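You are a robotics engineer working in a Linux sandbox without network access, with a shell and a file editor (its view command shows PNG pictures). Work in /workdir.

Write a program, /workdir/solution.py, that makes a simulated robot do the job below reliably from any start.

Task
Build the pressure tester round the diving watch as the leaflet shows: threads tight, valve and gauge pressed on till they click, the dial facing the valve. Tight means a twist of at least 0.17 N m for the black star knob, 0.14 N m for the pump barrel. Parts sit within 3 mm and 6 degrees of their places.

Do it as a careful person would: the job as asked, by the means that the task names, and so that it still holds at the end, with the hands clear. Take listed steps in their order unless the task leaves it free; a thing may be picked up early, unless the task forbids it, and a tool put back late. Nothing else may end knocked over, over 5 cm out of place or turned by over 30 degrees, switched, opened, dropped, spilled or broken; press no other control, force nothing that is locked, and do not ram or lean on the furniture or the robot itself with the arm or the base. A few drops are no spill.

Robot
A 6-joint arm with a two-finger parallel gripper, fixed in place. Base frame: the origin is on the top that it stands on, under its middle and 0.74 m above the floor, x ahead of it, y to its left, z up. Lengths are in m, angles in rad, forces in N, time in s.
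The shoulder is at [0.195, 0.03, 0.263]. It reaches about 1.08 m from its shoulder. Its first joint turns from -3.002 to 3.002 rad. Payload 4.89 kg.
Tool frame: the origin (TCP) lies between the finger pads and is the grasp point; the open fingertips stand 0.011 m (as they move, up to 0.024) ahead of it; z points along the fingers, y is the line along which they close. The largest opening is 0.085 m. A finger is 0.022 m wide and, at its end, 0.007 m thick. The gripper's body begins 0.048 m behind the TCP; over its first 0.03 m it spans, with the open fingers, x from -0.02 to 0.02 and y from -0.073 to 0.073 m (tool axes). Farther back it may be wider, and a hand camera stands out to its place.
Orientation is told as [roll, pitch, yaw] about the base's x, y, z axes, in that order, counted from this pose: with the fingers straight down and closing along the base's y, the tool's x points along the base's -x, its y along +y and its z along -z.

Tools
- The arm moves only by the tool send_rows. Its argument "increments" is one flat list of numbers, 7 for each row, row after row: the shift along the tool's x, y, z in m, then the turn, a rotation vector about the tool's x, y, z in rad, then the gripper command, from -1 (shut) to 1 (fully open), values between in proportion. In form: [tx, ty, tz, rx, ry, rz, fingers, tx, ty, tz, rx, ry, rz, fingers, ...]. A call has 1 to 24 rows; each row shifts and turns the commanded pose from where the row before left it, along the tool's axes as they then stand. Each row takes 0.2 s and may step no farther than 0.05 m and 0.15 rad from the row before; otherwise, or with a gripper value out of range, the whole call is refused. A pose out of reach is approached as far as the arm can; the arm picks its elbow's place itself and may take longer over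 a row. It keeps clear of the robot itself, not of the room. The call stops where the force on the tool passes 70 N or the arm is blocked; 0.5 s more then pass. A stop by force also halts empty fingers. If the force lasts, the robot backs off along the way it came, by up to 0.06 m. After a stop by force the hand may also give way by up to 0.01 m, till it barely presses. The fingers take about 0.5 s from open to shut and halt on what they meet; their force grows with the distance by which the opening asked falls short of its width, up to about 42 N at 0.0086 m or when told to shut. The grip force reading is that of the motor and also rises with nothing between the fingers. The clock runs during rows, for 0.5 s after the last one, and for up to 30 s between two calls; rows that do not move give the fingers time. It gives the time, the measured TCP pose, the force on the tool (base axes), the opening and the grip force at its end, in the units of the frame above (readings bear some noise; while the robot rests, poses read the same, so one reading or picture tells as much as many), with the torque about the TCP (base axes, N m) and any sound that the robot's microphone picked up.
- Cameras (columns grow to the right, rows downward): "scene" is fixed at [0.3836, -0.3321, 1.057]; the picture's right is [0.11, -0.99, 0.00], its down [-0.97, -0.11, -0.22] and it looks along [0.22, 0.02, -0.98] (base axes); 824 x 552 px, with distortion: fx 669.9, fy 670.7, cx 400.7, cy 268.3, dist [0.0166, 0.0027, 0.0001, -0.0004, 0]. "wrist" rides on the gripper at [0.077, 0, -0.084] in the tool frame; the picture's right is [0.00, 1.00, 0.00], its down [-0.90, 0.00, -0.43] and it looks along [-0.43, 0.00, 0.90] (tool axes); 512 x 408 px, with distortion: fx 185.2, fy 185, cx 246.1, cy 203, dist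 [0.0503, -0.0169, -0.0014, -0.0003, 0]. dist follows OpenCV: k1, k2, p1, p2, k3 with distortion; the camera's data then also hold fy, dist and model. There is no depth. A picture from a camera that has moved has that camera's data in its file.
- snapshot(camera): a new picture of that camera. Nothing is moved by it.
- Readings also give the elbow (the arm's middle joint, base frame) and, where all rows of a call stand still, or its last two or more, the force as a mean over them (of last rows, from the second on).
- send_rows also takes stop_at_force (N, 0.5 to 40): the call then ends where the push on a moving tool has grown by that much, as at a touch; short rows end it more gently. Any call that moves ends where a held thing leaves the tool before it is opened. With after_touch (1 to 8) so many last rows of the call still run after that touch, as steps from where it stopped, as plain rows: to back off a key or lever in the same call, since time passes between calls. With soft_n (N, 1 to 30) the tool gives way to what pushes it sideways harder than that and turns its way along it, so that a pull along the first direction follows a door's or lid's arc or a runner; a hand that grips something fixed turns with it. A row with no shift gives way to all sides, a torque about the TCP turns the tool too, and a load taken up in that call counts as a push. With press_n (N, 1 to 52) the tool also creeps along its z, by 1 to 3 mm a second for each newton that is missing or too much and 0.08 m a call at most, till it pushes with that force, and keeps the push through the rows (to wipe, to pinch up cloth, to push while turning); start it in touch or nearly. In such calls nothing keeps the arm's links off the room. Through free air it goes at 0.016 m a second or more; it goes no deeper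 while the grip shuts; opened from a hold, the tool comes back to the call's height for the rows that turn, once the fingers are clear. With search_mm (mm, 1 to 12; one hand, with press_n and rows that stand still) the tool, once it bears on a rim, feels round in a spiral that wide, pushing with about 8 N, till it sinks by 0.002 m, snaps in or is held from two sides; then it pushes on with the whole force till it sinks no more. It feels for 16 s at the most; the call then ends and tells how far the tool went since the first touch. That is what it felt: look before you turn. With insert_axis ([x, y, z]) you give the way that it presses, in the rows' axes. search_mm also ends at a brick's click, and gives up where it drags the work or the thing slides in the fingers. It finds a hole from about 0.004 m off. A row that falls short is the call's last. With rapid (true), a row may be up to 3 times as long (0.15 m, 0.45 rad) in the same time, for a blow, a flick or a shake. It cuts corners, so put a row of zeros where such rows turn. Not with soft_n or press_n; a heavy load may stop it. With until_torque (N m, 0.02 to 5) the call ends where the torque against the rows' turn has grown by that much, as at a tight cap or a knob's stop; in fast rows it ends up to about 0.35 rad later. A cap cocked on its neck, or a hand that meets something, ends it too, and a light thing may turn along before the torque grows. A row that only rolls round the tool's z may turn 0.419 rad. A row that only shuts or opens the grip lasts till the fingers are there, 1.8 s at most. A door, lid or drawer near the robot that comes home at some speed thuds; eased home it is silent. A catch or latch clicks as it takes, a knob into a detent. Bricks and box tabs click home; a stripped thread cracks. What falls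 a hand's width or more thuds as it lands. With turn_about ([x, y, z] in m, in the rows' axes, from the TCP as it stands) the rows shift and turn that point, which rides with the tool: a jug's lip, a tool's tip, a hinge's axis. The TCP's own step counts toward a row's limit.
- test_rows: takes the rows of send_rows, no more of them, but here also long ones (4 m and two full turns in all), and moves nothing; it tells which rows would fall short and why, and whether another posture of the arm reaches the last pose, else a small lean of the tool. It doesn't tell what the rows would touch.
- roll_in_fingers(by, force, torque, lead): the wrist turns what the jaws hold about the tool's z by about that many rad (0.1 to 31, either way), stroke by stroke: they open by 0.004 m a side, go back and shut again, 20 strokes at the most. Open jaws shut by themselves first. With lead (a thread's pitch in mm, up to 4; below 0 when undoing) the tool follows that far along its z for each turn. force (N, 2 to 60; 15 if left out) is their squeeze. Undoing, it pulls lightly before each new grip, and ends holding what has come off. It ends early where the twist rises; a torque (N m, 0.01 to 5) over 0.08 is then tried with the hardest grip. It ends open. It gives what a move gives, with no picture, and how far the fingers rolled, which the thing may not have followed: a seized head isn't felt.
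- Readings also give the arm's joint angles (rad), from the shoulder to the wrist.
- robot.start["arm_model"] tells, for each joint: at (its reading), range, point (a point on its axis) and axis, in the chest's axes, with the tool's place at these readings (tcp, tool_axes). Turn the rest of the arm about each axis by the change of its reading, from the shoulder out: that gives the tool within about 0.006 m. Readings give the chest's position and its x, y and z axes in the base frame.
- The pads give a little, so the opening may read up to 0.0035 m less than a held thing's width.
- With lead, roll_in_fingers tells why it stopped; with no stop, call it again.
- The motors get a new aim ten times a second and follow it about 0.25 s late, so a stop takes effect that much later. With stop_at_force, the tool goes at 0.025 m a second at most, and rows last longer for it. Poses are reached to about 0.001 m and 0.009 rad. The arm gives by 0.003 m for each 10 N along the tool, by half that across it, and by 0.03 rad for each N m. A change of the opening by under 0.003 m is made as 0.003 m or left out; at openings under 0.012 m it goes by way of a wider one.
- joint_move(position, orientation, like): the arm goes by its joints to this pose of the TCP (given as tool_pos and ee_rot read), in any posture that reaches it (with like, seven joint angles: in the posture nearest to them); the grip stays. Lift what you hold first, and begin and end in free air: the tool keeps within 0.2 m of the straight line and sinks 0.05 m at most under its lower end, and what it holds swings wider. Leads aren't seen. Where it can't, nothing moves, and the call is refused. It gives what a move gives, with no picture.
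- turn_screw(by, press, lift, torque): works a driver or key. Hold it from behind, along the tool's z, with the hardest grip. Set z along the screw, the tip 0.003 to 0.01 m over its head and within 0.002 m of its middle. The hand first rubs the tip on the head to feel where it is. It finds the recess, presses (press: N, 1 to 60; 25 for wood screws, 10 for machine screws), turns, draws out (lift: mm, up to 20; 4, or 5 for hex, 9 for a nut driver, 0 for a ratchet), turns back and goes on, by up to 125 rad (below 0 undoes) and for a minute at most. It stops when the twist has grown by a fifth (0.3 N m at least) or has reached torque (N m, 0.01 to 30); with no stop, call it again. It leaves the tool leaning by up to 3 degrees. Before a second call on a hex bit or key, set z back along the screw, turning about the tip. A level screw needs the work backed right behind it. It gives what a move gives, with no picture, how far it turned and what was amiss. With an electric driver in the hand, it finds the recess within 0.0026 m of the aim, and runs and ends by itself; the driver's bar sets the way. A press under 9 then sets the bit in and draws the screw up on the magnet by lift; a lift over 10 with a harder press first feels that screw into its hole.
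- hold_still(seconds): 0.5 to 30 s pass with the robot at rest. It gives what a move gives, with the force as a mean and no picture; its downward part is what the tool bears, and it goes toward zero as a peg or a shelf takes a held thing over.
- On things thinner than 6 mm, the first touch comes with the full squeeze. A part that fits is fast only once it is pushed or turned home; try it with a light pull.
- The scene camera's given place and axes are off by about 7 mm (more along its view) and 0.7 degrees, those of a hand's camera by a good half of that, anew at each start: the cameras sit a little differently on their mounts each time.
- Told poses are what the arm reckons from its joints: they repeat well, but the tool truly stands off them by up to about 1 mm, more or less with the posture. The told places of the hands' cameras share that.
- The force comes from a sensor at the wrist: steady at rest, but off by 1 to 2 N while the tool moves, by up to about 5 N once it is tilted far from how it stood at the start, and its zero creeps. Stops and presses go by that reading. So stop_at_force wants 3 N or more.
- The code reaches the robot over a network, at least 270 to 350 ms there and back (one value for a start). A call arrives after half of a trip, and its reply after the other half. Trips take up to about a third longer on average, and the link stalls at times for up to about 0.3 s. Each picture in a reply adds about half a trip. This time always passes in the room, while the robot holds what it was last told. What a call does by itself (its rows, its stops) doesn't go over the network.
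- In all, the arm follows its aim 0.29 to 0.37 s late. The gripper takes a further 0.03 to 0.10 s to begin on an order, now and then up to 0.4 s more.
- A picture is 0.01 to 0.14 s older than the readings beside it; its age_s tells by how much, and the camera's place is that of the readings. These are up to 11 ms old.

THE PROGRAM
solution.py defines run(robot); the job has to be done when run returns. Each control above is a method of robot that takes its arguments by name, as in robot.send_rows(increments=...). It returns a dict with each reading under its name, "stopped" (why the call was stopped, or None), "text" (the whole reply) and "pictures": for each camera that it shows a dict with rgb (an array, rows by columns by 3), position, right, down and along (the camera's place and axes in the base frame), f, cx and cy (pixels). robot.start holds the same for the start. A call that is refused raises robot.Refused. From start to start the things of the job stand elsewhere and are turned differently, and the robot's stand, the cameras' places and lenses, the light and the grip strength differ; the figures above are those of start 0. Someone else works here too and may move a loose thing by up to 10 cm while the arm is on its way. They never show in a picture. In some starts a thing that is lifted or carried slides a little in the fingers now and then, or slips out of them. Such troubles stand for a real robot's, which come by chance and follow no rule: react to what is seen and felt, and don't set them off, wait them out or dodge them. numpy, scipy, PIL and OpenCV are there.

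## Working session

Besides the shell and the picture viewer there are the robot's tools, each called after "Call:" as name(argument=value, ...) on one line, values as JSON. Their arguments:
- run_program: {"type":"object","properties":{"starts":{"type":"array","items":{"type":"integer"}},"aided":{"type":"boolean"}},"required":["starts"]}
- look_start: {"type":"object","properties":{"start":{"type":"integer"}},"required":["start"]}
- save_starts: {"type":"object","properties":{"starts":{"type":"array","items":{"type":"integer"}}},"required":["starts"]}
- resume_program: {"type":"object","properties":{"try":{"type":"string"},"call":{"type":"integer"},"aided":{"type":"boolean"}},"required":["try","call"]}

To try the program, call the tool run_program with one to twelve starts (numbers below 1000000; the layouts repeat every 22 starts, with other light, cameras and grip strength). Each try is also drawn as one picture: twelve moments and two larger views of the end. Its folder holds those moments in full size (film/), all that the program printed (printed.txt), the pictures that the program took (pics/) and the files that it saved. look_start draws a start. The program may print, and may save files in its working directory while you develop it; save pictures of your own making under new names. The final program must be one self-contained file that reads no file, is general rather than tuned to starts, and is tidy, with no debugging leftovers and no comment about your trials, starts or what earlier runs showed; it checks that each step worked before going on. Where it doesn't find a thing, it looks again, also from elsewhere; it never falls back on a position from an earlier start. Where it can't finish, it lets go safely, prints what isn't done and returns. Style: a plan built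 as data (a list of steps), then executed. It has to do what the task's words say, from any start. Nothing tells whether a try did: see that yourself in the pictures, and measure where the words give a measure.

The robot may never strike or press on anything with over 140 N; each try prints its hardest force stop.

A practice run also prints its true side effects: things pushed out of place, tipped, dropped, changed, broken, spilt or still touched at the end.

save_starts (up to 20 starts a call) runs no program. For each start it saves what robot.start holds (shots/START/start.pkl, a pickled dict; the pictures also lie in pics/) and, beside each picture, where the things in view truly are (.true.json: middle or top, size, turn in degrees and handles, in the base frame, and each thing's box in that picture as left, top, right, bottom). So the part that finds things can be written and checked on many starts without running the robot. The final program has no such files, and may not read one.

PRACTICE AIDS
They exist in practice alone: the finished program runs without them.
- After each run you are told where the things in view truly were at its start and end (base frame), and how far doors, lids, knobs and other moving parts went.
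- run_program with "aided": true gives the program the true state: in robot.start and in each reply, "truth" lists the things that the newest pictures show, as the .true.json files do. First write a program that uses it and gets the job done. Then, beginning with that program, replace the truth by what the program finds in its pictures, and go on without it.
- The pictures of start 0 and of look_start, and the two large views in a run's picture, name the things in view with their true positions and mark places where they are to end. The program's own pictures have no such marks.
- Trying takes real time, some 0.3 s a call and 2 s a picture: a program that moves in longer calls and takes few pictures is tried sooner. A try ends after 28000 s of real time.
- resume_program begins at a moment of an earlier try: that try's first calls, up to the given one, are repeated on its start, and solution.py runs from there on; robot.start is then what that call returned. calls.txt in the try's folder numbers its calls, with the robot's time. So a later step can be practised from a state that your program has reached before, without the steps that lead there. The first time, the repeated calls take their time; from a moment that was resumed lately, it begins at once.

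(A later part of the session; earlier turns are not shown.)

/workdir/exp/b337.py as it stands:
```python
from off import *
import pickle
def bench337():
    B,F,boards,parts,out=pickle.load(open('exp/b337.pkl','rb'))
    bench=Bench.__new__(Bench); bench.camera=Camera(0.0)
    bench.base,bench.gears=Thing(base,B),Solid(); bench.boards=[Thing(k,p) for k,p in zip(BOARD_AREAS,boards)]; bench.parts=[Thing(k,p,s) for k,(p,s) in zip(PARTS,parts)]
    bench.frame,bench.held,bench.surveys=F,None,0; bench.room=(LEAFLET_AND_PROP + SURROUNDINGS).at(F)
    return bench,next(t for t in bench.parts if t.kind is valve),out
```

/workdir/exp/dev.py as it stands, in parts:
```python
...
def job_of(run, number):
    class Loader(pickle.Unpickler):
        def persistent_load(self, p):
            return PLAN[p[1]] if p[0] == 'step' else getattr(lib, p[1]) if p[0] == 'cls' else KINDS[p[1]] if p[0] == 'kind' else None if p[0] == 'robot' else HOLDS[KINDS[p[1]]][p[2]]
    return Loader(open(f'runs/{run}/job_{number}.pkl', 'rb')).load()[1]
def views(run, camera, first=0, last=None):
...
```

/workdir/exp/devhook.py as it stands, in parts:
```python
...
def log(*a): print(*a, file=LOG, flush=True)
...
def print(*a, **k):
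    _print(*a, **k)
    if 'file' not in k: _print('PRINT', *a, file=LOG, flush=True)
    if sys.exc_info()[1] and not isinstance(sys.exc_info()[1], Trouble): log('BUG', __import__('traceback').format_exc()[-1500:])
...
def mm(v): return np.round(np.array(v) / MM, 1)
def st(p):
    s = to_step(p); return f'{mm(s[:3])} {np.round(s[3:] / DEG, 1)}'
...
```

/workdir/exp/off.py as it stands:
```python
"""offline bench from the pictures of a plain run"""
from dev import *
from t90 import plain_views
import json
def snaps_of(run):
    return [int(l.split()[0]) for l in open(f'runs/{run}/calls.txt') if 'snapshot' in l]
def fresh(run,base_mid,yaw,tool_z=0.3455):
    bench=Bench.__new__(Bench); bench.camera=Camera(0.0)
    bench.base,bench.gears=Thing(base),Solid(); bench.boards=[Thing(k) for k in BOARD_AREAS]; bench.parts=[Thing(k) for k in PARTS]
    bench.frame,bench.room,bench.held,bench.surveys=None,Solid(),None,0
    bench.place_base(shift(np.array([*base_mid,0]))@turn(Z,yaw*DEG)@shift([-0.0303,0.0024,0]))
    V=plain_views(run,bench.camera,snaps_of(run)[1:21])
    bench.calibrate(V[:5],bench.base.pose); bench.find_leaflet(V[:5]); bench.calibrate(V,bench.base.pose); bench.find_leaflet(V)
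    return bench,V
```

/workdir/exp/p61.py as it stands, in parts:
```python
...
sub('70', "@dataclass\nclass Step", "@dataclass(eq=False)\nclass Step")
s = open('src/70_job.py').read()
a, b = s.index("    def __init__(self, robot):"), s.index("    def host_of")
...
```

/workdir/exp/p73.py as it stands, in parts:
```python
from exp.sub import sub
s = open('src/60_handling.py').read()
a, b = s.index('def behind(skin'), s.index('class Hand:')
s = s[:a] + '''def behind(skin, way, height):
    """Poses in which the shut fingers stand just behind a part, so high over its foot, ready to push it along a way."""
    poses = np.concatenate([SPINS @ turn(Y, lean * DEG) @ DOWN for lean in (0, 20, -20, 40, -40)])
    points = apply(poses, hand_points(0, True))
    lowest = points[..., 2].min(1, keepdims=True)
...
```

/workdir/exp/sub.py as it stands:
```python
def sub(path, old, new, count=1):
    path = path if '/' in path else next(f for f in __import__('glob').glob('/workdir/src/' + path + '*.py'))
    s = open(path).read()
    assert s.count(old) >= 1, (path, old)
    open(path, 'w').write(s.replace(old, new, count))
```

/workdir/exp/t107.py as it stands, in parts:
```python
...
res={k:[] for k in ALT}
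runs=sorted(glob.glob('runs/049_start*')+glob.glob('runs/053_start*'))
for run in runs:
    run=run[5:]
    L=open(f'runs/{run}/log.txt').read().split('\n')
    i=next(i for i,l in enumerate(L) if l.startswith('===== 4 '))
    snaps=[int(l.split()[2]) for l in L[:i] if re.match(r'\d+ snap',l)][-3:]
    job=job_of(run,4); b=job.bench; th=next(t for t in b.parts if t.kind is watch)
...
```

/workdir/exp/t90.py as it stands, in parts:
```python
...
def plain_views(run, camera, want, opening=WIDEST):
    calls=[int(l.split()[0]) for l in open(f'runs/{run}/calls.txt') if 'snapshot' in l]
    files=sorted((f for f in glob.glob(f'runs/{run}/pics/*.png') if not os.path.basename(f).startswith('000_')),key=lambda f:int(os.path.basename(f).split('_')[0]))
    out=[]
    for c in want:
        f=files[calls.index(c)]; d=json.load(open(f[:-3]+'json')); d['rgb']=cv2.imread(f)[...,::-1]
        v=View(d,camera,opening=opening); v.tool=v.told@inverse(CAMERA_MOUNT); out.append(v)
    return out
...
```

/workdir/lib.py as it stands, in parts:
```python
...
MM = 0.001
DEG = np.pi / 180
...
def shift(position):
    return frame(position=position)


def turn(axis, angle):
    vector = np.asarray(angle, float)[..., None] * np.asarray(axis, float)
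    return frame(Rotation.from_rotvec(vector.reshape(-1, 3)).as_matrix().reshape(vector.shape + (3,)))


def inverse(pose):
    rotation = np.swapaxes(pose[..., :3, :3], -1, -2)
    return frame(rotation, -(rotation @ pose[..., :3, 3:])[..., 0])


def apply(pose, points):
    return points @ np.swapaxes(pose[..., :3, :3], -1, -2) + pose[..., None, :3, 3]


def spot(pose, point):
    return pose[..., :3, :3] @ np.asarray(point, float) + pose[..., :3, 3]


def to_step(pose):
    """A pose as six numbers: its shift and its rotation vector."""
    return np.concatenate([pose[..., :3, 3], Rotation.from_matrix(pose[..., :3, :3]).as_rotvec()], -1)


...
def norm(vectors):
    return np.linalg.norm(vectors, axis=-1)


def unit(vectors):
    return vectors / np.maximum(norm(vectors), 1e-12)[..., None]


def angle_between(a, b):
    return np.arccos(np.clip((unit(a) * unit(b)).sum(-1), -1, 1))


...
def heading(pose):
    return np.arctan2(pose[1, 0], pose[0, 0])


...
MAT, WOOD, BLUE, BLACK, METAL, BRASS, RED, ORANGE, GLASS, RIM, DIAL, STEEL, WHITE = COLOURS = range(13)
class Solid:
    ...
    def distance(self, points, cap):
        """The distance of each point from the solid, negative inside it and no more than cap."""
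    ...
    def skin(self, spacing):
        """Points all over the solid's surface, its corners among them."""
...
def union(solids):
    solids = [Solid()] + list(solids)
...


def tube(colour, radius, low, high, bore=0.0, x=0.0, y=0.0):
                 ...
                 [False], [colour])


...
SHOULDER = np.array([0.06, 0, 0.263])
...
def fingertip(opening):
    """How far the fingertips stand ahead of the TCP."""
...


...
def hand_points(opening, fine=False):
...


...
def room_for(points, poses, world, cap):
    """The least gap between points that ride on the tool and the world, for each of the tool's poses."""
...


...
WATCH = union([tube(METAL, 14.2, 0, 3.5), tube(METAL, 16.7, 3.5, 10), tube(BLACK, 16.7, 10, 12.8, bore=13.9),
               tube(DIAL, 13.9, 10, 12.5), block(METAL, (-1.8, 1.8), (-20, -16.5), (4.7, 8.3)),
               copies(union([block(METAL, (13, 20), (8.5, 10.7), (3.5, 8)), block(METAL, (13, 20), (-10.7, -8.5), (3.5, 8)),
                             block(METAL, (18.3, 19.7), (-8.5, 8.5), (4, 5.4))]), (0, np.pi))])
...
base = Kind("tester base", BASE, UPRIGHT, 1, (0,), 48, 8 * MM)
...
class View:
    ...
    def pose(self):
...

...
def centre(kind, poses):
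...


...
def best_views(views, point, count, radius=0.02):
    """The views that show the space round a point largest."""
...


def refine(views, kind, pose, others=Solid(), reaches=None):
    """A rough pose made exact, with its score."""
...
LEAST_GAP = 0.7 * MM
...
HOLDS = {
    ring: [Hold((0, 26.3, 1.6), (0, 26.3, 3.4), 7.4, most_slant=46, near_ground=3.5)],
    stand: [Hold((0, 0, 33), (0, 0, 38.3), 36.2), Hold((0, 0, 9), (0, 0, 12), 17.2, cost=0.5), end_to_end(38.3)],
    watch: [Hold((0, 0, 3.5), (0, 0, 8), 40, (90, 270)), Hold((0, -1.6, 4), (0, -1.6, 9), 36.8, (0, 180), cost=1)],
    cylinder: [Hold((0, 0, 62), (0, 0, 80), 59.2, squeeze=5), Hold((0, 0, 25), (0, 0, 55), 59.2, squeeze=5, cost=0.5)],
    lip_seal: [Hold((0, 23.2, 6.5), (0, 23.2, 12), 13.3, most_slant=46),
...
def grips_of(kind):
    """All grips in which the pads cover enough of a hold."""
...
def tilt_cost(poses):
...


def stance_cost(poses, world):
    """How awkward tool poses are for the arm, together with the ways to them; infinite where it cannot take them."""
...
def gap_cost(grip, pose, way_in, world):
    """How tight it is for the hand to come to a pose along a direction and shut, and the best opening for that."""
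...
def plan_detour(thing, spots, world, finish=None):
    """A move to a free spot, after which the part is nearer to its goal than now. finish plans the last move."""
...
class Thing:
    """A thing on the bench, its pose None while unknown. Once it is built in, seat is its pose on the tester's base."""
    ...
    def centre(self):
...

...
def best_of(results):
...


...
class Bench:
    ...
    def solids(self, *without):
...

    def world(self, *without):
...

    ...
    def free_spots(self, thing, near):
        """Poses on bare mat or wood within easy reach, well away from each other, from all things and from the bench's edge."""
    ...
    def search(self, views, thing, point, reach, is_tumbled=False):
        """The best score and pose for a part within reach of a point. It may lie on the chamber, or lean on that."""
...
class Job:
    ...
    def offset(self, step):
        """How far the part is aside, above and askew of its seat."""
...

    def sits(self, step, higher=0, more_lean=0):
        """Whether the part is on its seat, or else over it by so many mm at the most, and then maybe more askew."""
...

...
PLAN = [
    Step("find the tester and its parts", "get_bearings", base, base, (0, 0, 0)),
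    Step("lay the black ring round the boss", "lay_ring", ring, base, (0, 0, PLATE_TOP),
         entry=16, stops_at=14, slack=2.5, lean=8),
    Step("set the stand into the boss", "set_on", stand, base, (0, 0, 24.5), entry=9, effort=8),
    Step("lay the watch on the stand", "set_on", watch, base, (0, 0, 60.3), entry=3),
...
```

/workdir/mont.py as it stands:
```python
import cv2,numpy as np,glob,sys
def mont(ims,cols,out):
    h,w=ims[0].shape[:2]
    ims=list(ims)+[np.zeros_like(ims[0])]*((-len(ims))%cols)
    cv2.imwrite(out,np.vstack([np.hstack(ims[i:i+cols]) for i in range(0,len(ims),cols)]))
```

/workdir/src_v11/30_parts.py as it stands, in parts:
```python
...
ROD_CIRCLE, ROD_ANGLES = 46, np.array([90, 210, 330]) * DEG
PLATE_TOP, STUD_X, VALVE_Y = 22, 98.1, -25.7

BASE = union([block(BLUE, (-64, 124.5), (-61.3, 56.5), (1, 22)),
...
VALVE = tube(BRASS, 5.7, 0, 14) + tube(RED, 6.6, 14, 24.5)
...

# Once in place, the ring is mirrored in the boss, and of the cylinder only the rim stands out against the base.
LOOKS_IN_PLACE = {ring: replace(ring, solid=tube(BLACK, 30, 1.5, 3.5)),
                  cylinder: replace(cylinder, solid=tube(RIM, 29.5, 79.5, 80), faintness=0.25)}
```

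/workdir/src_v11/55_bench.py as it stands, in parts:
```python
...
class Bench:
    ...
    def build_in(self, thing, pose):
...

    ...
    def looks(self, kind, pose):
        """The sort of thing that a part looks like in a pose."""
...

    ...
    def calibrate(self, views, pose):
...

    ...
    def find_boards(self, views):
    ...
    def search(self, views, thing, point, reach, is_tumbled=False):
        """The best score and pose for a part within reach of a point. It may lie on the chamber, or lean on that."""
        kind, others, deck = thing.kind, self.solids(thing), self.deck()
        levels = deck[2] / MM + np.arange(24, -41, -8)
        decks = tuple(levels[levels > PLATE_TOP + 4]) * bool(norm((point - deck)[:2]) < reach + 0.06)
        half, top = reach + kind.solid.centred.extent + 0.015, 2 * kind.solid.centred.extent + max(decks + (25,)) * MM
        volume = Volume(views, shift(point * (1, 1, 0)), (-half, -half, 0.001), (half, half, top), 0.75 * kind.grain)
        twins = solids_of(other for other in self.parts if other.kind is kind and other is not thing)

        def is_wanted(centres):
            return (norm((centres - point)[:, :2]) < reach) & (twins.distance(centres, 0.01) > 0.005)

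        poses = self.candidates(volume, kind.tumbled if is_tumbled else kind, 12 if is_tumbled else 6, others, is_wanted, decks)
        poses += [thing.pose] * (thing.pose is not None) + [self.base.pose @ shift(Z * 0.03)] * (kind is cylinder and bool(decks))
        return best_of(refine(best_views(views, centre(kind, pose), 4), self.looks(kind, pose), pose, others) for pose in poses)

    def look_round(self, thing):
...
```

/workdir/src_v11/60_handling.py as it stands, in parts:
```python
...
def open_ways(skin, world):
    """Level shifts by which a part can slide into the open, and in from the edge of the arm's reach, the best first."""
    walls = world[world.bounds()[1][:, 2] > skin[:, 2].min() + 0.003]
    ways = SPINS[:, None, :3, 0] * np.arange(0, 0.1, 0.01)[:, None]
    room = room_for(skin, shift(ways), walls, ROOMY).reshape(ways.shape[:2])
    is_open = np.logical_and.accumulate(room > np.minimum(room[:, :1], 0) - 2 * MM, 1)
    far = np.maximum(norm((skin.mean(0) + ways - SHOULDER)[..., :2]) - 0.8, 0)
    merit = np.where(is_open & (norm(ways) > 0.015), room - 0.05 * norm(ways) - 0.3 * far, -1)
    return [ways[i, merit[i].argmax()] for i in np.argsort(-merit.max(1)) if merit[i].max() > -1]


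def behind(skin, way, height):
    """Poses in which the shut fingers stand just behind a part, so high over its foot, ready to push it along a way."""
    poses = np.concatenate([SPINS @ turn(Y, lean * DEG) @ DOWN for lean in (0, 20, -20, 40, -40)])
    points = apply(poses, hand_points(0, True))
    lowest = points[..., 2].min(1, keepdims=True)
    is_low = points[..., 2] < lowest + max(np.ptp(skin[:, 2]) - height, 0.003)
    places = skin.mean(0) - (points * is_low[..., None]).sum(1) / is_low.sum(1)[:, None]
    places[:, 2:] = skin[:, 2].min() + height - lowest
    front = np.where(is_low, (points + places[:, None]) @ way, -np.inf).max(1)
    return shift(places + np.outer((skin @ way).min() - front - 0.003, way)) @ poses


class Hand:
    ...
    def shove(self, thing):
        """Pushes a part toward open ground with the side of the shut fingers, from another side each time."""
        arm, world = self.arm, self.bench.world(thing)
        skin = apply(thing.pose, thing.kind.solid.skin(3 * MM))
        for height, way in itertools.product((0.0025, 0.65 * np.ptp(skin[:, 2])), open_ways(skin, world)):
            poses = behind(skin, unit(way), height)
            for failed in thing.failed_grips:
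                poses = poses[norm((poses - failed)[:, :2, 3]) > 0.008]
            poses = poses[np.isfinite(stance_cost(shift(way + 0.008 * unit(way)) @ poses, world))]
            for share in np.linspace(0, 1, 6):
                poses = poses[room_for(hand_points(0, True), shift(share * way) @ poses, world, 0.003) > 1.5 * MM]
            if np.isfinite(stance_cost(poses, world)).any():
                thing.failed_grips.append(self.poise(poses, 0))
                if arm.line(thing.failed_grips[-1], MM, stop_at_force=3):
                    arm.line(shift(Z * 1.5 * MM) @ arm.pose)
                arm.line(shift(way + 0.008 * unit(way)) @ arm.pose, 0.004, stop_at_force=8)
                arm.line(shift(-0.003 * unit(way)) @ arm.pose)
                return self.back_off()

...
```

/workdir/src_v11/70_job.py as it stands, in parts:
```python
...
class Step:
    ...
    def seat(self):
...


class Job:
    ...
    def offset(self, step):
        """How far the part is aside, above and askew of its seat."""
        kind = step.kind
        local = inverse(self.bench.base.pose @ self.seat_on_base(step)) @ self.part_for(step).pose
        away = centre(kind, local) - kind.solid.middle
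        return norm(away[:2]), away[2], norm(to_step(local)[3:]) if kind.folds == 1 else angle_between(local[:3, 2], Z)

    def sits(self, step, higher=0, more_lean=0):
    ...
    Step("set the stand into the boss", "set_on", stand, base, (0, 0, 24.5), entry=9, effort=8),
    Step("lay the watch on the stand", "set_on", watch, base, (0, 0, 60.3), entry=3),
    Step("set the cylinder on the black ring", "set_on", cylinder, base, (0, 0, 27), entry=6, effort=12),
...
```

```bash
cd /workdir; cat > exp/t108.py <<'E'
from b337 import *
bench,th,out=bench337(); R=bench.base.pose[:3,:3]
for p in out:
    th.pose=p; world=bench.world(th)
    opts=[(g,t@g.pose) for g in grips_of(valve) if g.hold in HOLDS[valve][2:] for t in g.turns]
    poses=p@np.array([o for _,o in opts])
    ok=np.isfinite(tilt_cost(poses))
    tips = np.array([(0.011, g.width / 2 + 0.004, fingertip(g.width)) for g,_ in opts]).reshape(-1, 1, 3)
    corners = apply(poses, tips * [(1, 1, 1), (1, -1, 1), (-1, 1, 1), (-1, -1, 1)])
    ok2=ok&(world.distance(corners,0.003).min(1)>LEAST_GAP)
    idx=np.flatnonzero(ok2); sc=stance_cost(poses[idx],world)
    print(len(opts),ok.sum(),ok2.sum(),np.isfinite(sc).sum())
    rows=[]
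    for i,s in zip(idx,sc):
        g=opts[i][0]; pts=hand_points(g.width,True); d=world.distance(apply(poses[i],pts),0.006)
        rows.append((d.min(),HOLDS[valve].index(g.hold),mm(R.T@(poses[i][:3,3]-bench.base.pose[:3,3])),R.T@poses[i][:3,2],R.T@poses[i][:3,0],round(float(s),1),mm(pts[d.argmin()]),gap_cost(g,poses[i],poses[i,:3,2],world)))
    for r in sorted(rows,key=lambda r:-r[0])[:10]: print(mm(r[0]),*r[1:])
E
time python3 exp/t108.py
```

```text
17952 6428 42 40
-1.4 3 [42.2 74.  27.9] [-0.06  -0.093 -0.994] [-0.109 -0.989  0.099] 0.0 [ 89.6   8.1 -84. ] (inf, None)
-1.7 3 [42.5 76.9 27.6] [-0.06  -0.093 -0.994] [-0.109 -0.989  0.099] 0.0 [ 89.6   8.1 -84. ] (inf, None)
-2.2 2 [36.9 83.6 24.6] [ 0.257 -0.832 -0.491] [ 0.242 -0.436  0.867] inf [ 5.5 19.  24.6] (inf, None)
-2.2 2 [36.9 83.6 24.6] [ 0.257 -0.832 -0.491] [ 0.242 -0.436  0.867] inf [ 5.5 19.  24.6] (inf, None)
-3.6 3 [44.8 74.4 28.1] [-0.164  0.023 -0.986] [-0.113 -0.994 -0.004] 0.0 [ 91.9  19.  -88.8] (inf, None)
-3.6 3 [44.5 71.4 28. ] [-0.164  0.023 -0.986] [-0.113 -0.994 -0.004] 0.0 [ 91.9  19.  -88.8] (inf, None)
-3.7 3 [41.6 68.2 29.1] [-0.014  0.292 -0.956] [-0.124 -0.949 -0.289] 0.0 [   3.   44. -106.] (inf, None)
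-3.8 3 [41.9 71.2 29. ] [-0.03   0.166 -0.986] [-0.121 -0.979 -0.161] 0.0 [  80.9   -8.1 -117.6] (inf, None)
-4.1 3 [41.2 65.4 28.2] [-0.014  0.292 -0.956] [-0.124 -0.949 -0.289] 0.0 [ 15.   44.  -95.1] (inf, None)
-4.1 3 [39.1 70.6 30.1] [ 0.08   0.182 -0.98 ] [-0.076 -0.979 -0.188] 0.0 [  81.4   19.  -105.6] (inf, None)
17952 6358 27 27
0.8 2 [55.4 75.4 28.3] [-0.105 -0.02  -0.994] [ 0.081 -0.997  0.011] 0.0 [-11.  -19.   18.8] (inf, None)
0.8 2 [55.4 75.4 28.3] [-0.105 -0.02  -0.994] [ 0.081 -0.997  0.011] 0.0 [-11.  -19.   18.8] (inf, None)
0.8 2 [55.6 72.9 28.4] [-0.105 -0.02  -0.994] [ 0.081 -0.997  0.011] 0.0 [ 12.5  65.5 -82.5] (inf, None)
0.8 2 [55.6 72.9 28.4] [-0.105 -0.02  -0.994] [ 0.081 -0.997  0.011] 0.0 [ 12.5  65.5 -82.5] (inf, None)
-3.2 2 [56.1 67.  29.2] [-0.122  0.239 -0.963] [ 0.051 -0.968 -0.247] 0.0 [ -2.5  60.1 -84.3] (inf, None)
-3.2 2 [56.1 67.  29.2] [-0.122  0.239 -0.963] [ 0.051 -0.968 -0.247] 0.0 [ -2.5  60.1 -84.3] (inf, None)
-3.4 2 [56.  69.4 29.8] [-0.122  0.239 -0.963] [ 0.051 -0.968 -0.247] 0.0 [ -2.5  60.1 -84.3] (inf, None)
-3.4 2 [56.  69.4 29.8] [-0.122  0.239 -0.963] [ 0.051 -0.968 -0.247] 0.0 [ -2.5  60.1 -84.3] (inf, None)
-4.2 2 [56.5 63.3 29.8] [-0.131  0.481 -0.867] [ 0.017 -0.873 -0.487] 0.1 [   9.    44.  -100.6] (inf, None)
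-4.2 2 [56.5 63.3 29.8] [-0.131  0.481 -0.867] [ 0.017 -0.873 -0.487] 0.1 [   9.    44.  -100.6] (inf, None)
real	0m0.875s
user	0m1.031s
sys	0m0.044s
```

```bash
cd /workdir; cat > exp/t109.py <<'E'
from dev import *
import re,sys
LUGS=WATCH[4:]
top=union([tube(BLACK, 16.7, 10, 12.8, bore=13.9), tube(DIAL, 13.9, 10, 12.5)])
ALT={'old':WATCH,'top':top+LUGS}
res={(k,w):[] for k in ALT for w in (3,6)}
runs=sorted(glob.glob('runs/049_start*')+glob.glob('runs/053_start*'))
for run in runs:
  run=run[5:]
  L=open(f'runs/{run}/log.txt').read().split('\n')
  for w in (3,6):
    i=next(i for i,l in enumerate(L) if l.startswith(f'===== {w} '))
    snaps=[int(l.split()[2]) for l in L[:i] if re.match(r'\d+ snap',l)][-3:]
    job=job_of(run,w); b=job.bench; th=next(t for t in b.parts if t.kind is watch)
    V=views(run,b.camera,snaps[0],snaps[-1]+1)
    S=b.base.pose@shift(Z*60.3*MM); o=''
    for name,solid in ALT.items():
        k=replace(watch,solid=solid)
        q,p=best_of(refine(V,k,s,b.solids(th)) for s in (S,shift(Z*0.003)@S))
        e=to_step(inverse(S)@p); c=spot(inverse(S)@p,Z*0.01)-Z*0.01
        res[name,w].append((q,norm(e[3:5])/DEG,abs(e[5])/DEG,norm(c[:2])/MM,c[2]/MM))
for k,r in res.items():
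    r=np.array(r); print(k,'min',r.min(0),'mean',r.mean(0),'max',r.max(0)); print(np.sort(r[:,0]))
E
time python3 exp/t109.py
```

```text
('old', 3) min [  0.128   2.91    0.094   0.228 -10.822] mean [ 0.188 10.293  2.254  0.839 -7.357] max [ 0.311 14.171  5.17   1.415  0.251]
[0.128 0.132 0.133 0.133 0.136 0.145 0.147 0.148 0.15  0.157 0.166 0.167 0.185 0.208 0.246 0.257 0.26  0.268 0.288 0.311]
('old', 6) min [ 0.388  0.578  0.042  0.081 -1.613] mean [ 0.425  2.573  1.165  0.6   -0.258] max [0.463 6.579 3.326 1.084 1.081]
[0.388 0.39  0.39  0.403 0.404 0.42  0.422 0.422 0.428 0.429 0.429 0.43  0.43  0.436 0.438 0.442 0.444 0.446 0.453 0.463]
('top', 3) min [  0.109   2.052   0.029   0.427 -11.462] mean [ 0.169  8.382  1.386  0.876 -6.917] max [ 0.285 11.987  3.042  1.529  2.283]
[0.109 0.125 0.125 0.126 0.126 0.126 0.136 0.139 0.141 0.143 0.155 0.156 0.164 0.174 0.191 0.216 0.235 0.245 0.258 0.285]
('top', 6) min [ 0.381  0.184  0.035  0.117 -1.759] mean [ 0.428  2.889  1.246  0.606 -0.308] max [0.46  6.758 3.299 1.146 1.192]
[0.381 0.396 0.405 0.406 0.408 0.416 0.419 0.425 0.429 0.429 0.431 0.433 0.434 0.441 0.444 0.446 0.45  0.45  0.451 0.46 ]
real	0m10.388s
user	0m10.467s
sys	0m0.180s
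```

```bash
cd /workdir; cat > exp/p89.py <<'E'
from exp.sub import sub
sub('src/30_parts.py','''# Once in place, the ring is mirrored in the boss, and of the cylinder only the rim stands out against the base.
LOOKS_IN_PLACE = {ring: replace(ring, solid=tube(BLACK, 30, 1.5, 3.5)),
''','''# Once in place, the ring is mirrored in the boss and the stand in the watch's case, and of the cylinder only the rim stands out.
LOOKS_IN_PLACE = {ring: replace(ring, solid=tube(BLACK, 30, 1.5, 3.5)), watch: replace(watch, solid=WATCH[2:], faintness=0.1),
''')
sub('src/70_job.py','''        """How far the part is aside, above and askew of its seat."""
''','''        """How far the part is aside, above and askew of its seat. A keyed part is also askew by what it is turned."""
''')
sub('src/70_job.py','''        return norm(away[:2]), away[2], norm(to_step(local)[3:]) if kind.folds == 1 else angle_between(local[:3, 2], Z)
''','''        return norm(away[:2]), away[2], max(angle_between(local[:3, 2], Z), abs(heading(local)) * (kind.folds == 1))
''')
sub('src/60_handling.py','''    """Level shifts by which a part can slide into the open, and in from the edge of the arm's reach, the best first."""
''','''    """Level shifts that take a part into the open, away from tall things and the edge of the arm's reach, the best first."""
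''')
sub('src/60_handling.py','''    far = np.maximum(norm((skin.mean(0) + ways - SHOULDER)[..., :2]) - 0.8, 0)
    merit = np.where(is_open & (norm(ways) > 0.015), room - 0.05 * norm(ways) - 0.3 * far, -1)
''','''    ends = skin.mean(0) + ways
    headroom, far = world.distance(ends + Z * 0.11, 0.09), np.maximum(norm((ends - SHOULDER)[..., :2]) - 0.8, 0)
    merit = np.where(is_open & (norm(ways) > 0.015), room + 0.3 * (headroom - far) - 0.05 * norm(ways), -1)
''')
sub('src/60_handling.py','''def behind(skin, way, height):
    """Poses in which the shut fingers stand just behind a part, so high over its foot, ready to push it along a way."""
''','''def behind(skin, way, height, aside):
    """Poses in which the shut fingers stand just behind a part, so high over its foot and so far aside, to push it along a way."""
''')
sub('src/60_handling.py','''    return shift(places + np.outer((skin @ way).min() - front - 0.003, way)) @ poses
''','''    return shift(places + np.outer((skin @ way).min() - front - 0.003, way) + aside * np.cross(Z, way)) @ poses
''')
sub('src/60_handling.py','''        for height, way in itertools.product((0.0025, 0.65 * np.ptp(skin[:, 2])), open_ways(skin, world)):
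            poses = behind(skin, unit(way), height)
''','''        heights, asides = (0.0025, 0.65 * np.ptp(skin[:, 2])), np.array([0, 4, -4, 8, -8]) * MM
        for height, way, aside in itertools.product(heights, open_ways(skin, world), asides):
            poses = behind(skin, unit(way), height, aside)
''')
E
cat exp/sub.py; python3 -m exp.p89; python3 build.py exp/devhook.py; awk 'length>130' src/*.py; grep -n "def heading" -A4 src/*.py
cat > exp/t110.py <<'E'
from b337 import *
bench,th,out=bench337(); R=bench.base.pose[:3,:3]
for p in out:
    th.pose=p; world=bench.world(th); skin=apply(p,VALVE.skin(3*MM))
    print('---'); t=time.time(); n=0
    for height, way in itertools.product((0.0025, 0.65 * np.ptp(skin[:, 2])), open_ways(skin, world)):
        o=[]
        for aside in np.array([0, 4, -4, 8, -8]) * MM:
            poses = behind(skin, unit(way), height, aside)
            poses = poses[np.isfinite(stance_cost(shift(way + 0.008 * unit(way)) @ poses, world))]
            for share in np.linspace(0, 1, 6):
                poses = poses[room_for(hand_points(0, True), shift(share * way) @ poses, world, 0.003) > 1.5 * MM]
            o.append(int(np.isfinite(stance_cost(poses, world)).sum()))
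        th2=Thing(valve,shift(way)@p); t1=time.time()
        m=any(o) and plan_detour(th2,bench.free_spots(th,th2.centre),world)
        print(mm(height),mm(R.T@way),o,bool(m),round(time.time()-t,1))
E
time python3 exp/t110.py; grep -v "send_rows$\|snapshot$\|test_rows$" runs/054_start334/calls.txt | head
```

```text
def sub(path, old, new, count=1):
    path = path if '/' in path else next(f for f in __import__('glob').glob('/workdir/src/' + path + '*.py'))
    s = open(path).read()
    assert s.count(old) >= 1, (path, old)
    open(path, 'w').write(s.replace(old, new, count))
    """Poses in which the shut fingers stand just behind a part, so high over its foot and so far aside, to push it along a way."""
src/00_head.py:106:def heading(pose):
src/00_head.py-107-    return np.arctan2(pose[1, 0], pose[0, 0])
src/00_head.py-108-
src/00_head.py-109-
src/00_head.py-110-def wrap(angle, period=2 * np.pi):
---
2.5 [70.   0.6  0. ] [0, 1, 0, 9, 0] True 2.2
2.5 [19.3  5.3  0. ] [0, 0, 0, 0, 0] False 2.7
2.5 [17.2 10.1  0. ] [0, 0, 0, 0, 0] False 3.2
2.5 [-19.4   5.    0. ] [0, 0, 0, 0, 0] False 3.6
2.5 [-90.   -0.7   0. ] [0, 0, 1, 0, 9] True 5.7
2.5 [-17.4   9.9   0. ] [0, 0, 0, 0, 0] False 6.0
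9.2 [70.   0.6  0. ] [0, 2, 0, 27, 0] True 8.0
9.2 [19.3  5.3  0. ] [0, 0, 0, 0, 0] False 8.4
9.2 [17.2 10.1  0. ] [0, 0, 0, 0, 0] False 8.8
9.2 [-19.4   5.    0. ] [0, 0, 0, 0, 1] False 33.4
9.2 [-90.   -0.7   0. ] [0, 0, 0, 0, 19] True 35.6
9.2 [-17.4   9.9   0. ] [0, 0, 0, 0, 0] False 36.0
---
2.5 [28.9  8.   0. ] [0, 0, 0, 0, 0] False 0.5
2.5 [60.   0.5  0. ] [0, 0, 0, 8, 0] True 2.4
2.5 [17.2 10.1  0. ] [0, 0, 0, 0, 0] False 2.9
2.5 [14.  14.3  0. ] [0, 0, 0, 0, 0] False 3.3
2.5 [-19.4   5.    0. ] [0, 0, 0, 0, 0] False 3.7
2.5 [-17.4   9.9   0. ] [0, 0, 0, 0, 0] False 4.1
2.5 [-14.3  14.    0. ] [0, 0, 0, 0, 0] False 4.5
2.5 [-10.1  17.2   0. ] [0, 0, 0, 0, 0] False 4.9
2.5 [-20.   -0.2   0. ] [0, 0, 2, 0, 11] False 18.2
9.5 [28.9  8.   0. ] [0, 0, 0, 0, 0] False 18.6
9.5 [60.   0.5  0. ] [0, 0, 0, 9, 0] True 20.5
9.5 [17.2 10.1  0. ] [0, 0, 0, 0, 0] False 21.0
9.5 [14.  14.3  0. ] [0, 0, 0, 0, 0] False 21.4
9.5 [-19.4   5.    0. ] [0, 0, 0, 0, 0] False 21.8
9.5 [-17.4   9.9   0. ] [0, 0, 0, 0, 0] False 22.2
9.5 [-14.3  14.    0. ] [0, 0, 0, 0, 0] False 22.5
9.5 [-10.1  17.2   0. ] [0, 0, 0, 0, 0] False 22.9
9.5 [-20.   -0.2   0. ] [0, 0, 1, 0, 27] False 36.4
real	1m12.699s
user	1m24.896s
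sys	0m0.872s
```

```bash
cd /workdir; cat > exp/p90.py <<'E'
from exp.sub import sub
sub('src/60_handling.py','''    """Poses in which the shut fingers stand just behind a part, so high over its foot and so far aside, to push it along a way."""
''','''    """Poses in which the shut fingers can push a part along a way: just behind it, so high over its foot and so far aside."""
''')
E
python3 -m exp.p90; python3 build.py exp/devhook.py; awk 'length>130' src/*.py
cat > exp/t111.py <<'E'
from dev import *
import re,sys
runs=sorted(glob.glob('runs/049_start*')+glob.glob('runs/053_start*'))
k=LOOKS_IN_PLACE[watch]
for run in runs:
  run=run[5:]
  L=open(f'runs/{run}/log.txt').read().split('\n'); o=run
  for w in (4,3):
    i=next(i for i,l in enumerate(L) if l.startswith(f'===== {w} '))
    snaps=[int(l.split()[2]) for l in L[:i] if re.match(r'\d+ snap',l)][-3:]
    job=job_of(run,w); b=job.bench; th=next(t for t in b.parts if t.kind is watch)
    V=views(run,b.camera,snaps[0],snaps[-1]+1)
    S=b.base.pose@shift(Z*60.3*MM); step=PLAN[3]
    if w==4:
        o+=' right %.3f flip %.3f'%tuple(refine(V,k,s,b.solids(th))[0] for s in (S,S@turn(Z,np.pi)))
        th.seat=None
        q,th.pose=b.search(V,th,th.centre,0.03); o+=f' search {q:.2f} {mm(job.offset(step)[:2])} {job.offset(step)[2]/DEG:.1f}'
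    else:
        q,th.pose=best_of(refine(V,k,s,b.solids(th)) for s in (S,shift(Z*0.003)@S)); job.placed[watch,step.place]=th
        o+=f' | bare {q:.2f} sits {job.sits(step,more_lean=4)}'
        c=centre(watch,S); th.pose=None; o+=' search %.2f'%b.search(V,th,c,0.03)[0]
  print(o,flush=True)
E
time python3 exp/t111.py
```

```text
049_start31 right 0.553 flip 0.544 search 0.55 [1.1 0.5] 3.9 | bare 0.24 sits False search 0.52
049_start310 right 0.537 flip 0.542 search 0.54 [ 0.9 -0.2] 5.0 | bare 0.26 sits True search 0.44
049_start314 right 0.570 flip 0.559 search 0.57 [ 0.3 -0.3] 4.7 | bare 0.23 sits False search 0.46
049_start315 right 0.488 flip 0.474 search 0.49 [ 10.5 -30.8] 112.4 | bare 0.36 sits False search 0.39
049_start317 right 0.571 flip 0.558 search 0.57 [ 0.7 -0.4] 4.4 | bare 0.23 sits False search 0.49
049_start319 right 0.548 flip 0.547 search 0.55 [ 1.2 -0.7] 4.4 | bare 0.26 sits False search 0.54
049_start35 right 0.541 flip 0.531 search 0.54 [ 0.  -0.2] 3.7 | bare 0.24 sits False search 0.50
049_start45 right 0.580 flip 0.575 search 0.58 [ 0.2 -0.5] 2.8 | bare 0.22 sits False search 0.51
049_start53 right 0.597 flip 0.584 search 0.60 [0.9 0.3] 2.9 | bare 0.27 sits False search 0.46
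049_start9 right 0.587 flip 0.576 search 0.59 [ 1.3 -0.3] 3.3 | bare 0.24 sits False search 0.50
053_start300 right 0.518 flip 0.506 search 0.52 [ 0.5 -0.5] 3.1 | bare 0.24 sits False search 0.51
053_start303 right 0.642 flip 0.641 search 0.64 [ 0.3 -0.4] 2.7 | bare 0.32 sits False search 0.44
053_start305 right 0.512 flip 0.484 search 0.51 [ 1.1 -0.9] 2.3 | bare 0.33 sits False search 0.38
053_start307 right 0.542 flip 0.535 search 0.54 [ 0.4 -0.7] 3.2 | bare 0.21 sits False search 0.49
053_start308 right 0.563 flip 0.562 search 0.56 [ 0.7 -0.9] 3.8 | bare 0.29 sits True search 0.44
053_start317 right 0.571 flip 0.553 search 0.57 [ 1.  -0.1] 4.1 | bare 0.23 sits False search 0.53
053_start321 right 0.597 flip 0.585 search 0.60 [ 1.  -0.2] 2.9 | bare 0.26 sits False search 0.51
053_start324 right 0.529 flip 0.500 search 0.53 [ 0.5 -0.3] 3.4 | bare 0.38 sits True search 0.42
053_start326 right 0.578 flip 0.588 search 0.58 [ 0.6 -0.6] 2.4 | bare 0.34 sits False search 0.42
053_start328 right 0.567 flip 0.558 search 0.57 [ 0.6 -0.6] 5.5 | bare 0.22 sits False search 0.47
real	5m15.883s
user	5m14.270s
sys	0m2.100s
```

```bash
cd /workdir; cat > exp/p91.py <<'E'
from exp.sub import sub
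sub('src/30_parts.py','''# Once in place, the ring is mirrored in the boss and the stand in the watch's case, and of the cylinder only the rim stands out.
LOOKS_IN_PLACE = {ring: replace(ring, solid=tube(BLACK, 30, 1.5, 3.5)), watch: replace(watch, solid=WATCH[2:], faintness=0.1),
''','''# Once in place, the ring is mirrored in the boss, and of the cylinder only the rim stands out against the base.
LOOKS_IN_PLACE = {ring: replace(ring, solid=tube(BLACK, 30, 1.5, 3.5)),
''')
sub('src/30_parts.py','''PLATE_TOP, STUD_X, VALVE_Y = 22, 98.1, -25.7
''','''PLATE_TOP, WATCH_SEAT, STUD_X, VALVE_Y = 22, 60.3, 98.1, -25.7
''')
sub('src/30_parts.py','''                  cylinder: replace(cylinder, solid=tube(RIM, 29.5, 79.5, 80), faintness=0.25)}
''','''                  cylinder: replace(cylinder, solid=tube(RIM, 29.5, 79.5, 80), faintness=0.25)}
watch_top = replace(watch, solid=WATCH[2:])
''')
sub('src/70_job.py','(0, 0, 60.3)','(0, 0, WATCH_SEAT)',2)
sub('src/55_bench.py','''        return best_of(refine(best_views(views, centre(kind, pose), 4), self.looks(kind, pose), pose, others) for pose in poses)
''','''        results = [refine(best_views(views, centre(kind, pose), 4), self.looks(kind, pose), pose, others) for pose in poses]
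        return best_of(results + [self.watch_on_stand(views, others)] if kind is watch and decks else results)

    def watch_on_stand(self, views, others):
        """The score and pose for the watch on its seat. There its case mirrors the stand, and only its top shows, faintly."""
        seat = self.base.pose @ shift(Z * WATCH_SEAT * MM)
        quality, pose = refine(best_views(views, centre(watch, seat), 4), watch_top, seat, others)
        return quality + 0.13 * (norm(centre(watch, pose) - centre(watch, seat)) < 0.004), pose
''')
E
python3 -m exp.p91; python3 build.py exp/devhook.py; awk 'length>130' src/*.py
cat > exp/t112.py <<'E'
from off import *
import re,sys
runs=sorted(glob.glob('runs/049_start*')+glob.glob('runs/053_start*')); res={3:[],4:[]}
for run in runs:
  run=run[5:]
  L=open(f'runs/{run}/log.txt').read().split('\n')
  for w in (4,3):
    i=next(i for i,l in enumerate(L) if l.startswith(f'===== {w} '))
    snaps=[int(l.split()[2]) for l in L[:i] if re.match(r'\d+ snap',l)][-3:]
    job=job_of(run,w); b=job.bench; th=next(t for t in b.parts if t.kind is watch)
    V=views(run,b.camera,snaps[0],snaps[-1]+1)
    res[w].append([b.watch_on_stand(v,b.solids(th))[0] for v in (V,V[:1])])
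for w in res: print(w,np.sort(np.array(res[w]),0).T.round(2))
run='054_start333'
bench,V=fresh(run,(0.244,-0.589),-89); bench.find_boards(V)
for k,z in ((ring,22),(stand,24.5)):
    t=next(t for t in bench.parts if t.kind is k); bench.build_in(t,bench.base.pose@shift(Z*z*MM))
th=next(t for t in bench.parts if t.kind is watch)
for calls in ([200,202,204],[208,210,212],[214,216,218],[220,222,224,226,228,230]):
    W=plain_views(run,bench.camera,calls); bench.calibrate(W,bench.base.pose)
    q,p=bench.watch_on_stand(W,bench.solids(th)); print(calls,round(q,2),st(inverse(bench.base.pose)@p))
E
time python3 exp/t112.py
```

```text
3 [[0.11 0.12 0.12 0.13 0.13 0.14 0.14 0.14 0.14 0.16 0.16 0.17 0.22 0.26 0.26 0.29 0.31 0.36 0.37 0.41]
 [0.05 0.08 0.09 0.1  0.1  0.11 0.12 0.13 0.13 0.14 0.23 0.26 0.27 0.28 0.3  0.33 0.42 0.47 0.47 0.61]]
4 [[0.52 0.54 0.55 0.56 0.57 0.57 0.57 0.58 0.58 0.59 0.6  0.6  0.6  0.6  0.61 0.61 0.62 0.63 0.63 0.67]
 [0.58 0.58 0.58 0.62 0.64 0.64 0.64 0.65 0.65 0.65 0.65 0.66 0.66 0.66 0.67 0.68 0.68 0.7  0.72 0.77]]
[200, 202, 204] 0.55 [-1.2 -0.5 60.9] [-1.   4.2 -4.6]
[208, 210, 212] 0.56 [ 0.2  0.4 60.8] [ 3.  -0.6 -4.8]
[214, 216, 218] 0.53 [-0.3 -0.7 60.4] [-3.8  1.5 -5.6]
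[220, 222, 224, 226, 228, 230] 0.51 [ 0.2 -0.1 61.4] [ 0.2 -2.3 -3.9]
real	0m15.523s
user	0m15.809s
sys	0m0.348s
```

Call:
run_program(starts=[333,337,334,338], aided=true)

```text
start 333: the program ran to its end; ended at 2477 s after 1224 calls; force stops 0; side effects: none; picture: runs/055_start333/film.png
truly, at the start (base frame, m): tester base middle [0.244, -0.589, 0.067], turned -89.0 degrees; black seal ring middle [0.21, -0.301, 0.019], turned -90.0 degrees; watch stand middle [0.437, -0.334, 0.028], turned 30.0 degrees; diving watch middle [0.308, -0.229, 0.007], turned -50.0 degrees; clear cylinder middle [0.439, -0.439, 0.046], turned 2.0 degrees; orange lip seal middle [0.246, -0.383, 0.014], turned 75.0 degrees; chamber lid middle [0.116, -0.729, 0.017], turned 89.0 degrees; pump plunger middle [0.373, -0.698, 0.045], turned 84.0 degrees; black star knob middle [0.455, -0.642, 0.008], turned 26.0 degrees; black star knob middle [0.421, -0.573, 0.008], turned 145.0 degrees; black star knob middle [0.413, -0.497, 0.008], turned -137.0 degrees; pressure gauge middle [0.384, -0.645, 0.018], turned -149.0 degrees; red bleed valve middle [0.413, -0.919, 0.007], turned -105.0 degrees; pump barrel middle [0.417, -0.874, 0.02], turned 101.0 degrees; seal board middle [0.305, -0.356, 0.01], turned -90.0 degrees; knob board middle [0.37, -0.58, 0.004], turned -90.0 degrees
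truly, at the end (base frame, m): tester base middle [0.242, -0.587, 0.067], turned -90.0 degrees; black seal ring middle [0.244, -0.557, 0.024], turned 0.0 degrees; watch stand middle [0.244, -0.557, 0.044], turned -46.0 degrees; diving watch middle [0.243, -0.557, 0.067], turned 89.0 degrees; clear cylinder middle [0.243, -0.557, 0.067], turned -13.0 degrees; chamber lid middle [0.255, -0.557, 0.13], turned -90.0 degrees; pump plunger middle [0.244, -0.655, 0.092], turned 83.0 degrees; black star knob middle [0.221, -0.597, 0.129], turned -164.0 degrees; black star knob middle [0.29, -0.557, 0.129], turned -55.0 degrees; black star knob middle [0.22, -0.517, 0.129], turned 130.0 degrees; pressure gauge middle [0.244, -0.557, 0.171], turned -90.0 degrees; red bleed valve middle [0.218, -0.557, 0.136], turned -85.0 degrees; pump barrel middle [0.244, -0.655, 0.071], turned -104.0 degrees; knob board middle [0.37, -0.58, 0.004], turned -90.0 degrees; pump board middle [0.305, -0.804, 0.022], turned -90.0 degrees; pressure tester leaflet middle [0.581, -0.58, 0.133], turned -90.0 degrees
run knob 1 down its rod: the black star knob has been moved
press the valve on: the part slipped out of the fingers
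press the valve on: the part slipped out of the fingers

start 337: the program crashed; ended at 1177 s after 510 calls; force stops 1, the hardest at 81 N; side effects: none; picture: runs/055_start337/film.png
truly, at the start (base frame, m): tester base middle [0.578, -0.243, 0.067], turned -45.0 degrees; black seal ring middle [0.305, -0.082, 0.019], turned -32.0 degrees; watch stand middle [0.615, -0.047, 0.02], turned -147.0 degrees; diving watch middle [0.345, -0.171, 0.012], turned 25.0 degrees; clear cylinder middle [0.49, 0.02, 0.048], turned -32.0 degrees; orange lip seal middle [0.408, 0.091, 0.014], turned 68.0 degrees; chamber lid middle [0.775, -0.281, 0.033], turned -159.0 degrees; pump plunger middle [0.919, -0.27, 0.045], turned 130.0 degrees; black star knob middle [0.664, -0.149, 0.016], turned 9.0 degrees; black star knob middle [0.79, -0.158, 0.008], turned 176.0 degrees; black star knob middle [0.499, -0.32, 0.008], turned -60.0 degrees; pressure gauge middle [0.693, -0.085, 0.01], turned 73.0 degrees; red bleed valve middle [0.634, -0.199, 0.007], turned -126.0 degrees; pump barrel middle [0.563, -0.424, 0.013], turned -180.0 degrees; seal board middle [0.403, -0.031, 0.01], turned -32.0 degrees; knob board middle [0.659, -0.151, 0.004], turned -47.0 degrees
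truly, at the end (base frame, m): tester base middle [0.578, -0.243, 0.067], turned -45.0 degrees; black seal ring middle [0.558, -0.22, 0.025], turned 39.0 degrees; watch stand middle [0.558, -0.22, 0.044], turned 153.0 degrees; diving watch middle [0.557, -0.222, 0.067], turned 136.0 degrees; clear cylinder middle [0.558, -0.22, 0.067], turned -37.0 degrees; orange lip seal middle [0.588, -0.014, 0.006], turned -107.0 degrees; chamber lid middle [0.775, -0.281, 0.033], turned -159.0 degrees; pump plunger middle [0.919, -0.27, 0.045], turned 130.0 degrees; black star knob middle [0.664, -0.149, 0.016], turned 9.0 degrees; black star knob middle [0.499, -0.32, 0.008], turned -60.0 degrees; pressure gauge middle [0.693, -0.085, 0.01], turned 73.0 degrees; red bleed valve middle [0.634, -0.199, 0.007], turned -128.0 degrees; pump barrel middle [0.563, -0.424, 0.013], turned -180.0 degrees; knob board middle [0.659, -0.151, 0.004], turned -47.0 degrees; pump board middle [0.784, -0.353, 0.022], turned -45.0 degrees; seal board middle [0.403, -0.031, 0.01], turned -32.0 degrees
^^^^^^^^^^^^^^^^^^^^^
  File "solution.py", line 2602, in log
    def log(*a): print(*a, file=LOG, flush=True)
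                 ~~~~~^^^^^^^^^^^^^^^^^^^^^^^^^^
  File "solution.py", line 2607, in print
    if sys.exc_info()[1] and not isinstance(sys.exc_info()[1], Trouble): log('BUG', __import__('traceback').format_exc()[-1500:])
                                                                                    ~~~~~~~~~~~~~~~~~~~~~~~~~~~~~~~~~~^^
    return "".join(format_exception(sys.exception(), limit=limit, chain=chain))
                   ~~~~~~~~~~~~~~~~^^^^^^^^^^^^^^^^^^^^^^^^^^^^^^^^^^^^^^^^^^^
    te = TracebackException(type(value), value, tb, limit=limit, compact=True)
    context = TracebackException(
        type(e.__context__),
    ...<6 lines>...
        max_group_depth=max_group_depth,
        _seen=_seen)
    self.stack = StackSummary._extract_from_extended_frame_gen(
                 ~~~~~~~~~~~~~~~~~~~~~~~~~~~~~~~~~~~~~~~~~~~~~^
        _walk_tb_with_full_positions(exc_traceback),
        ^^^^^^^^^^^^^^^^^^^^^^^^^^^^^^^^^^^^^^^^^^^^
        limit=limit, lookup_lines=lookup_lines,
        ^^^^^^^^^^^^^^^^^^^^^^^^^^^^^^^^^^^^^^^
        capture_locals=capture_locals)
        ^^^^^^^^^^^^^^^^^^^^^^^^^^^^^^
    f.line
    self._set_lines()
    ~~~~~~~~~~~~~~~^^
    line = linecache.getline(self.filename, lineno).rstrip()
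           ~~~~~~~~~~~~~~~~~^^^^^^^^^^^^^^^^^^^^^^^
    lines = getlines(filename, module_globals)
RecursionError: maximum recursion depth exceeded

start 334: the program ran to its end; ended at 2209 s after 1112 calls; force stops 0; side effects: none; picture: runs/055_start334/film.png
truly, at the start (base frame, m): tester base middle [0.243, 0.578, 0.067], turned 45.0 degrees; black seal ring middle [0.095, 0.315, 0.019], turned 58.0 degrees; diving watch middle [0.108, 0.6, 0.015], turned -91.0 degrees; clear cylinder middle [0.039, 0.506, 0.048], turned -89.0 degrees; orange lip seal middle [0.37, 0.515, 0.006], turned -130.0 degrees; chamber lid middle [0.311, 0.831, 0.025], turned -65.0 degrees; pump plunger middle [0.324, 0.973, 0.045], turned -154.0 degrees; black star knob middle [0.323, 0.417, 0.008], turned -44.0 degrees; black star knob middle [0.155, 0.672, 0.016], turned 130.0 degrees; black star knob middle [0.061, 0.693, 0.008], turned -39.0 degrees; pressure gauge middle [0.419, 0.614, 0.01], turned -164.0 degrees; red bleed valve middle [0.153, 0.778, 0.007], turned -69.0 degrees; pump barrel middle [0.546, 0.6, 0.013], turned -74.0 degrees; seal board middle [0.045, 0.412, 0.01], turned 58.0 degrees; knob board middle [0.128, 0.658, 0.004], turned 46.0 degrees; pump board middle [0.336, 0.789, 0.022], turned 44.0 degrees
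truly, at the end (base frame, m): tester base middle [0.242, 0.578, 0.067], turned 45.0 degrees; black seal ring middle [0.22, 0.559, 0.024], turned 134.0 degrees; watch stand middle [0.22, 0.558, 0.044], turned -121.0 degrees; diving watch middle [0.22, 0.557, 0.067], turned -134.0 degrees; clear cylinder middle [0.219, 0.558, 0.067], turned -29.0 degrees; chamber lid middle [0.211, 0.567, 0.13], turned 45.0 degrees; pump plunger middle [0.289, 0.627, 0.092], turned -98.0 degrees; black star knob middle [0.207, 0.514, 0.129], turned 85.0 degrees; black star knob middle [0.187, 0.591, 0.129], turned 68.0 degrees; black star knob middle [0.264, 0.57, 0.129], turned -21.0 degrees; pressure gauge middle [0.219, 0.559, 0.171], turned 43.0 degrees; red bleed valve middle [0.237, 0.541, 0.136], turned 30.0 degrees; pump barrel middle [0.289, 0.627, 0.071], turned 47.0 degrees; pump board middle [0.336, 0.789, 0.022], turned 44.0 degrees; knob board middle [0.128, 0.658, 0.004], turned 46.0 degrees; pressure tester leaflet middle [0.001, 0.827, 0.133], turned 45.0 degrees
have the plunger within reach: the part slipped out of the fingers

start 338: the program ran to its end; ended at 2614 s after 1330 calls; force stops 0; side effects: none; picture: runs/055_start338/film.png
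truly, at the start (base frame, m): tester base middle [0.536, -0.287, 0.067], turned -159.0 degrees; black seal ring middle [0.294, -0.014, 0.019], turned -70.0 degrees; watch stand middle [0.453, 0.023, 0.028], turned 84.0 degrees; diving watch middle [0.413, 0.089, 0.01], turned -40.0 degrees; clear cylinder middle [0.503, -0.045, 0.048], turned -70.0 degrees; orange lip seal middle [0.406, -0.069, 0.014], turned -147.0 degrees; chamber lid middle [0.761, -0.504, 0.024], turned 46.0 degrees; pump plunger middle [0.651, -0.457, 0.053], turned -31.0 degrees; black star knob middle [0.587, -0.103, 0.011], turned 67.0 degrees; black star knob middle [0.683, -0.093, 0.012], turned 149.0 degrees; black star knob middle [0.662, -0.16, 0.016], turned -86.0 degrees; pressure gauge middle [0.807, -0.335, 0.043], turned 33.0 degrees; red bleed valve middle [0.627, -0.406, 0.015], turned -50.0 degrees; pump barrel middle [0.805, -0.272, 0.019], turned -29.0 degrees
truly, at the end (base frame, m): tester base middle [0.535, -0.289, 0.067], turned -158.0 degrees; black seal ring middle [0.563, -0.28, 0.024], turned -2.0 degrees; watch stand middle [0.563, -0.28, 0.044], turned -168.0 degrees; diving watch middle [0.563, -0.279, 0.067], turned 21.0 degrees; clear cylinder middle [0.563, -0.28, 0.067], turned -156.0 degrees; chamber lid middle [0.568, -0.29, 0.13], turned -158.0 degrees; pump plunger middle [0.473, -0.317, 0.092], turned -69.0 degrees; black star knob middle [0.592, -0.243, 0.129], turned -19.0 degrees; black star knob middle [0.518, -0.273, 0.129], turned -148.0 degrees; black star knob middle [0.581, -0.322, 0.129], turned -124.0 degrees; pressure gauge middle [0.563, -0.28, 0.171], turned -158.0 degrees; red bleed valve middle [0.554, -0.256, 0.136], turned -179.0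 degrees; pump barrel middle [0.472, -0.316, 0.071], turned 150.0 degrees; pump board middle [0.739, -0.382, 0.022], turned -47.0 degrees; knob board middle [0.675, -0.15, 0.004], turned -35.0 degrees; seal board middle [0.401, -0.029, 0.01], turned -71.0 degrees
lay the black ring round the boss: the part slipped out of the fingers
lay the watch on the stand: the diving watch is stuck
press the valve on: the part slipped out of the fingers
press the valve on: the part slipped out of the fingers
```

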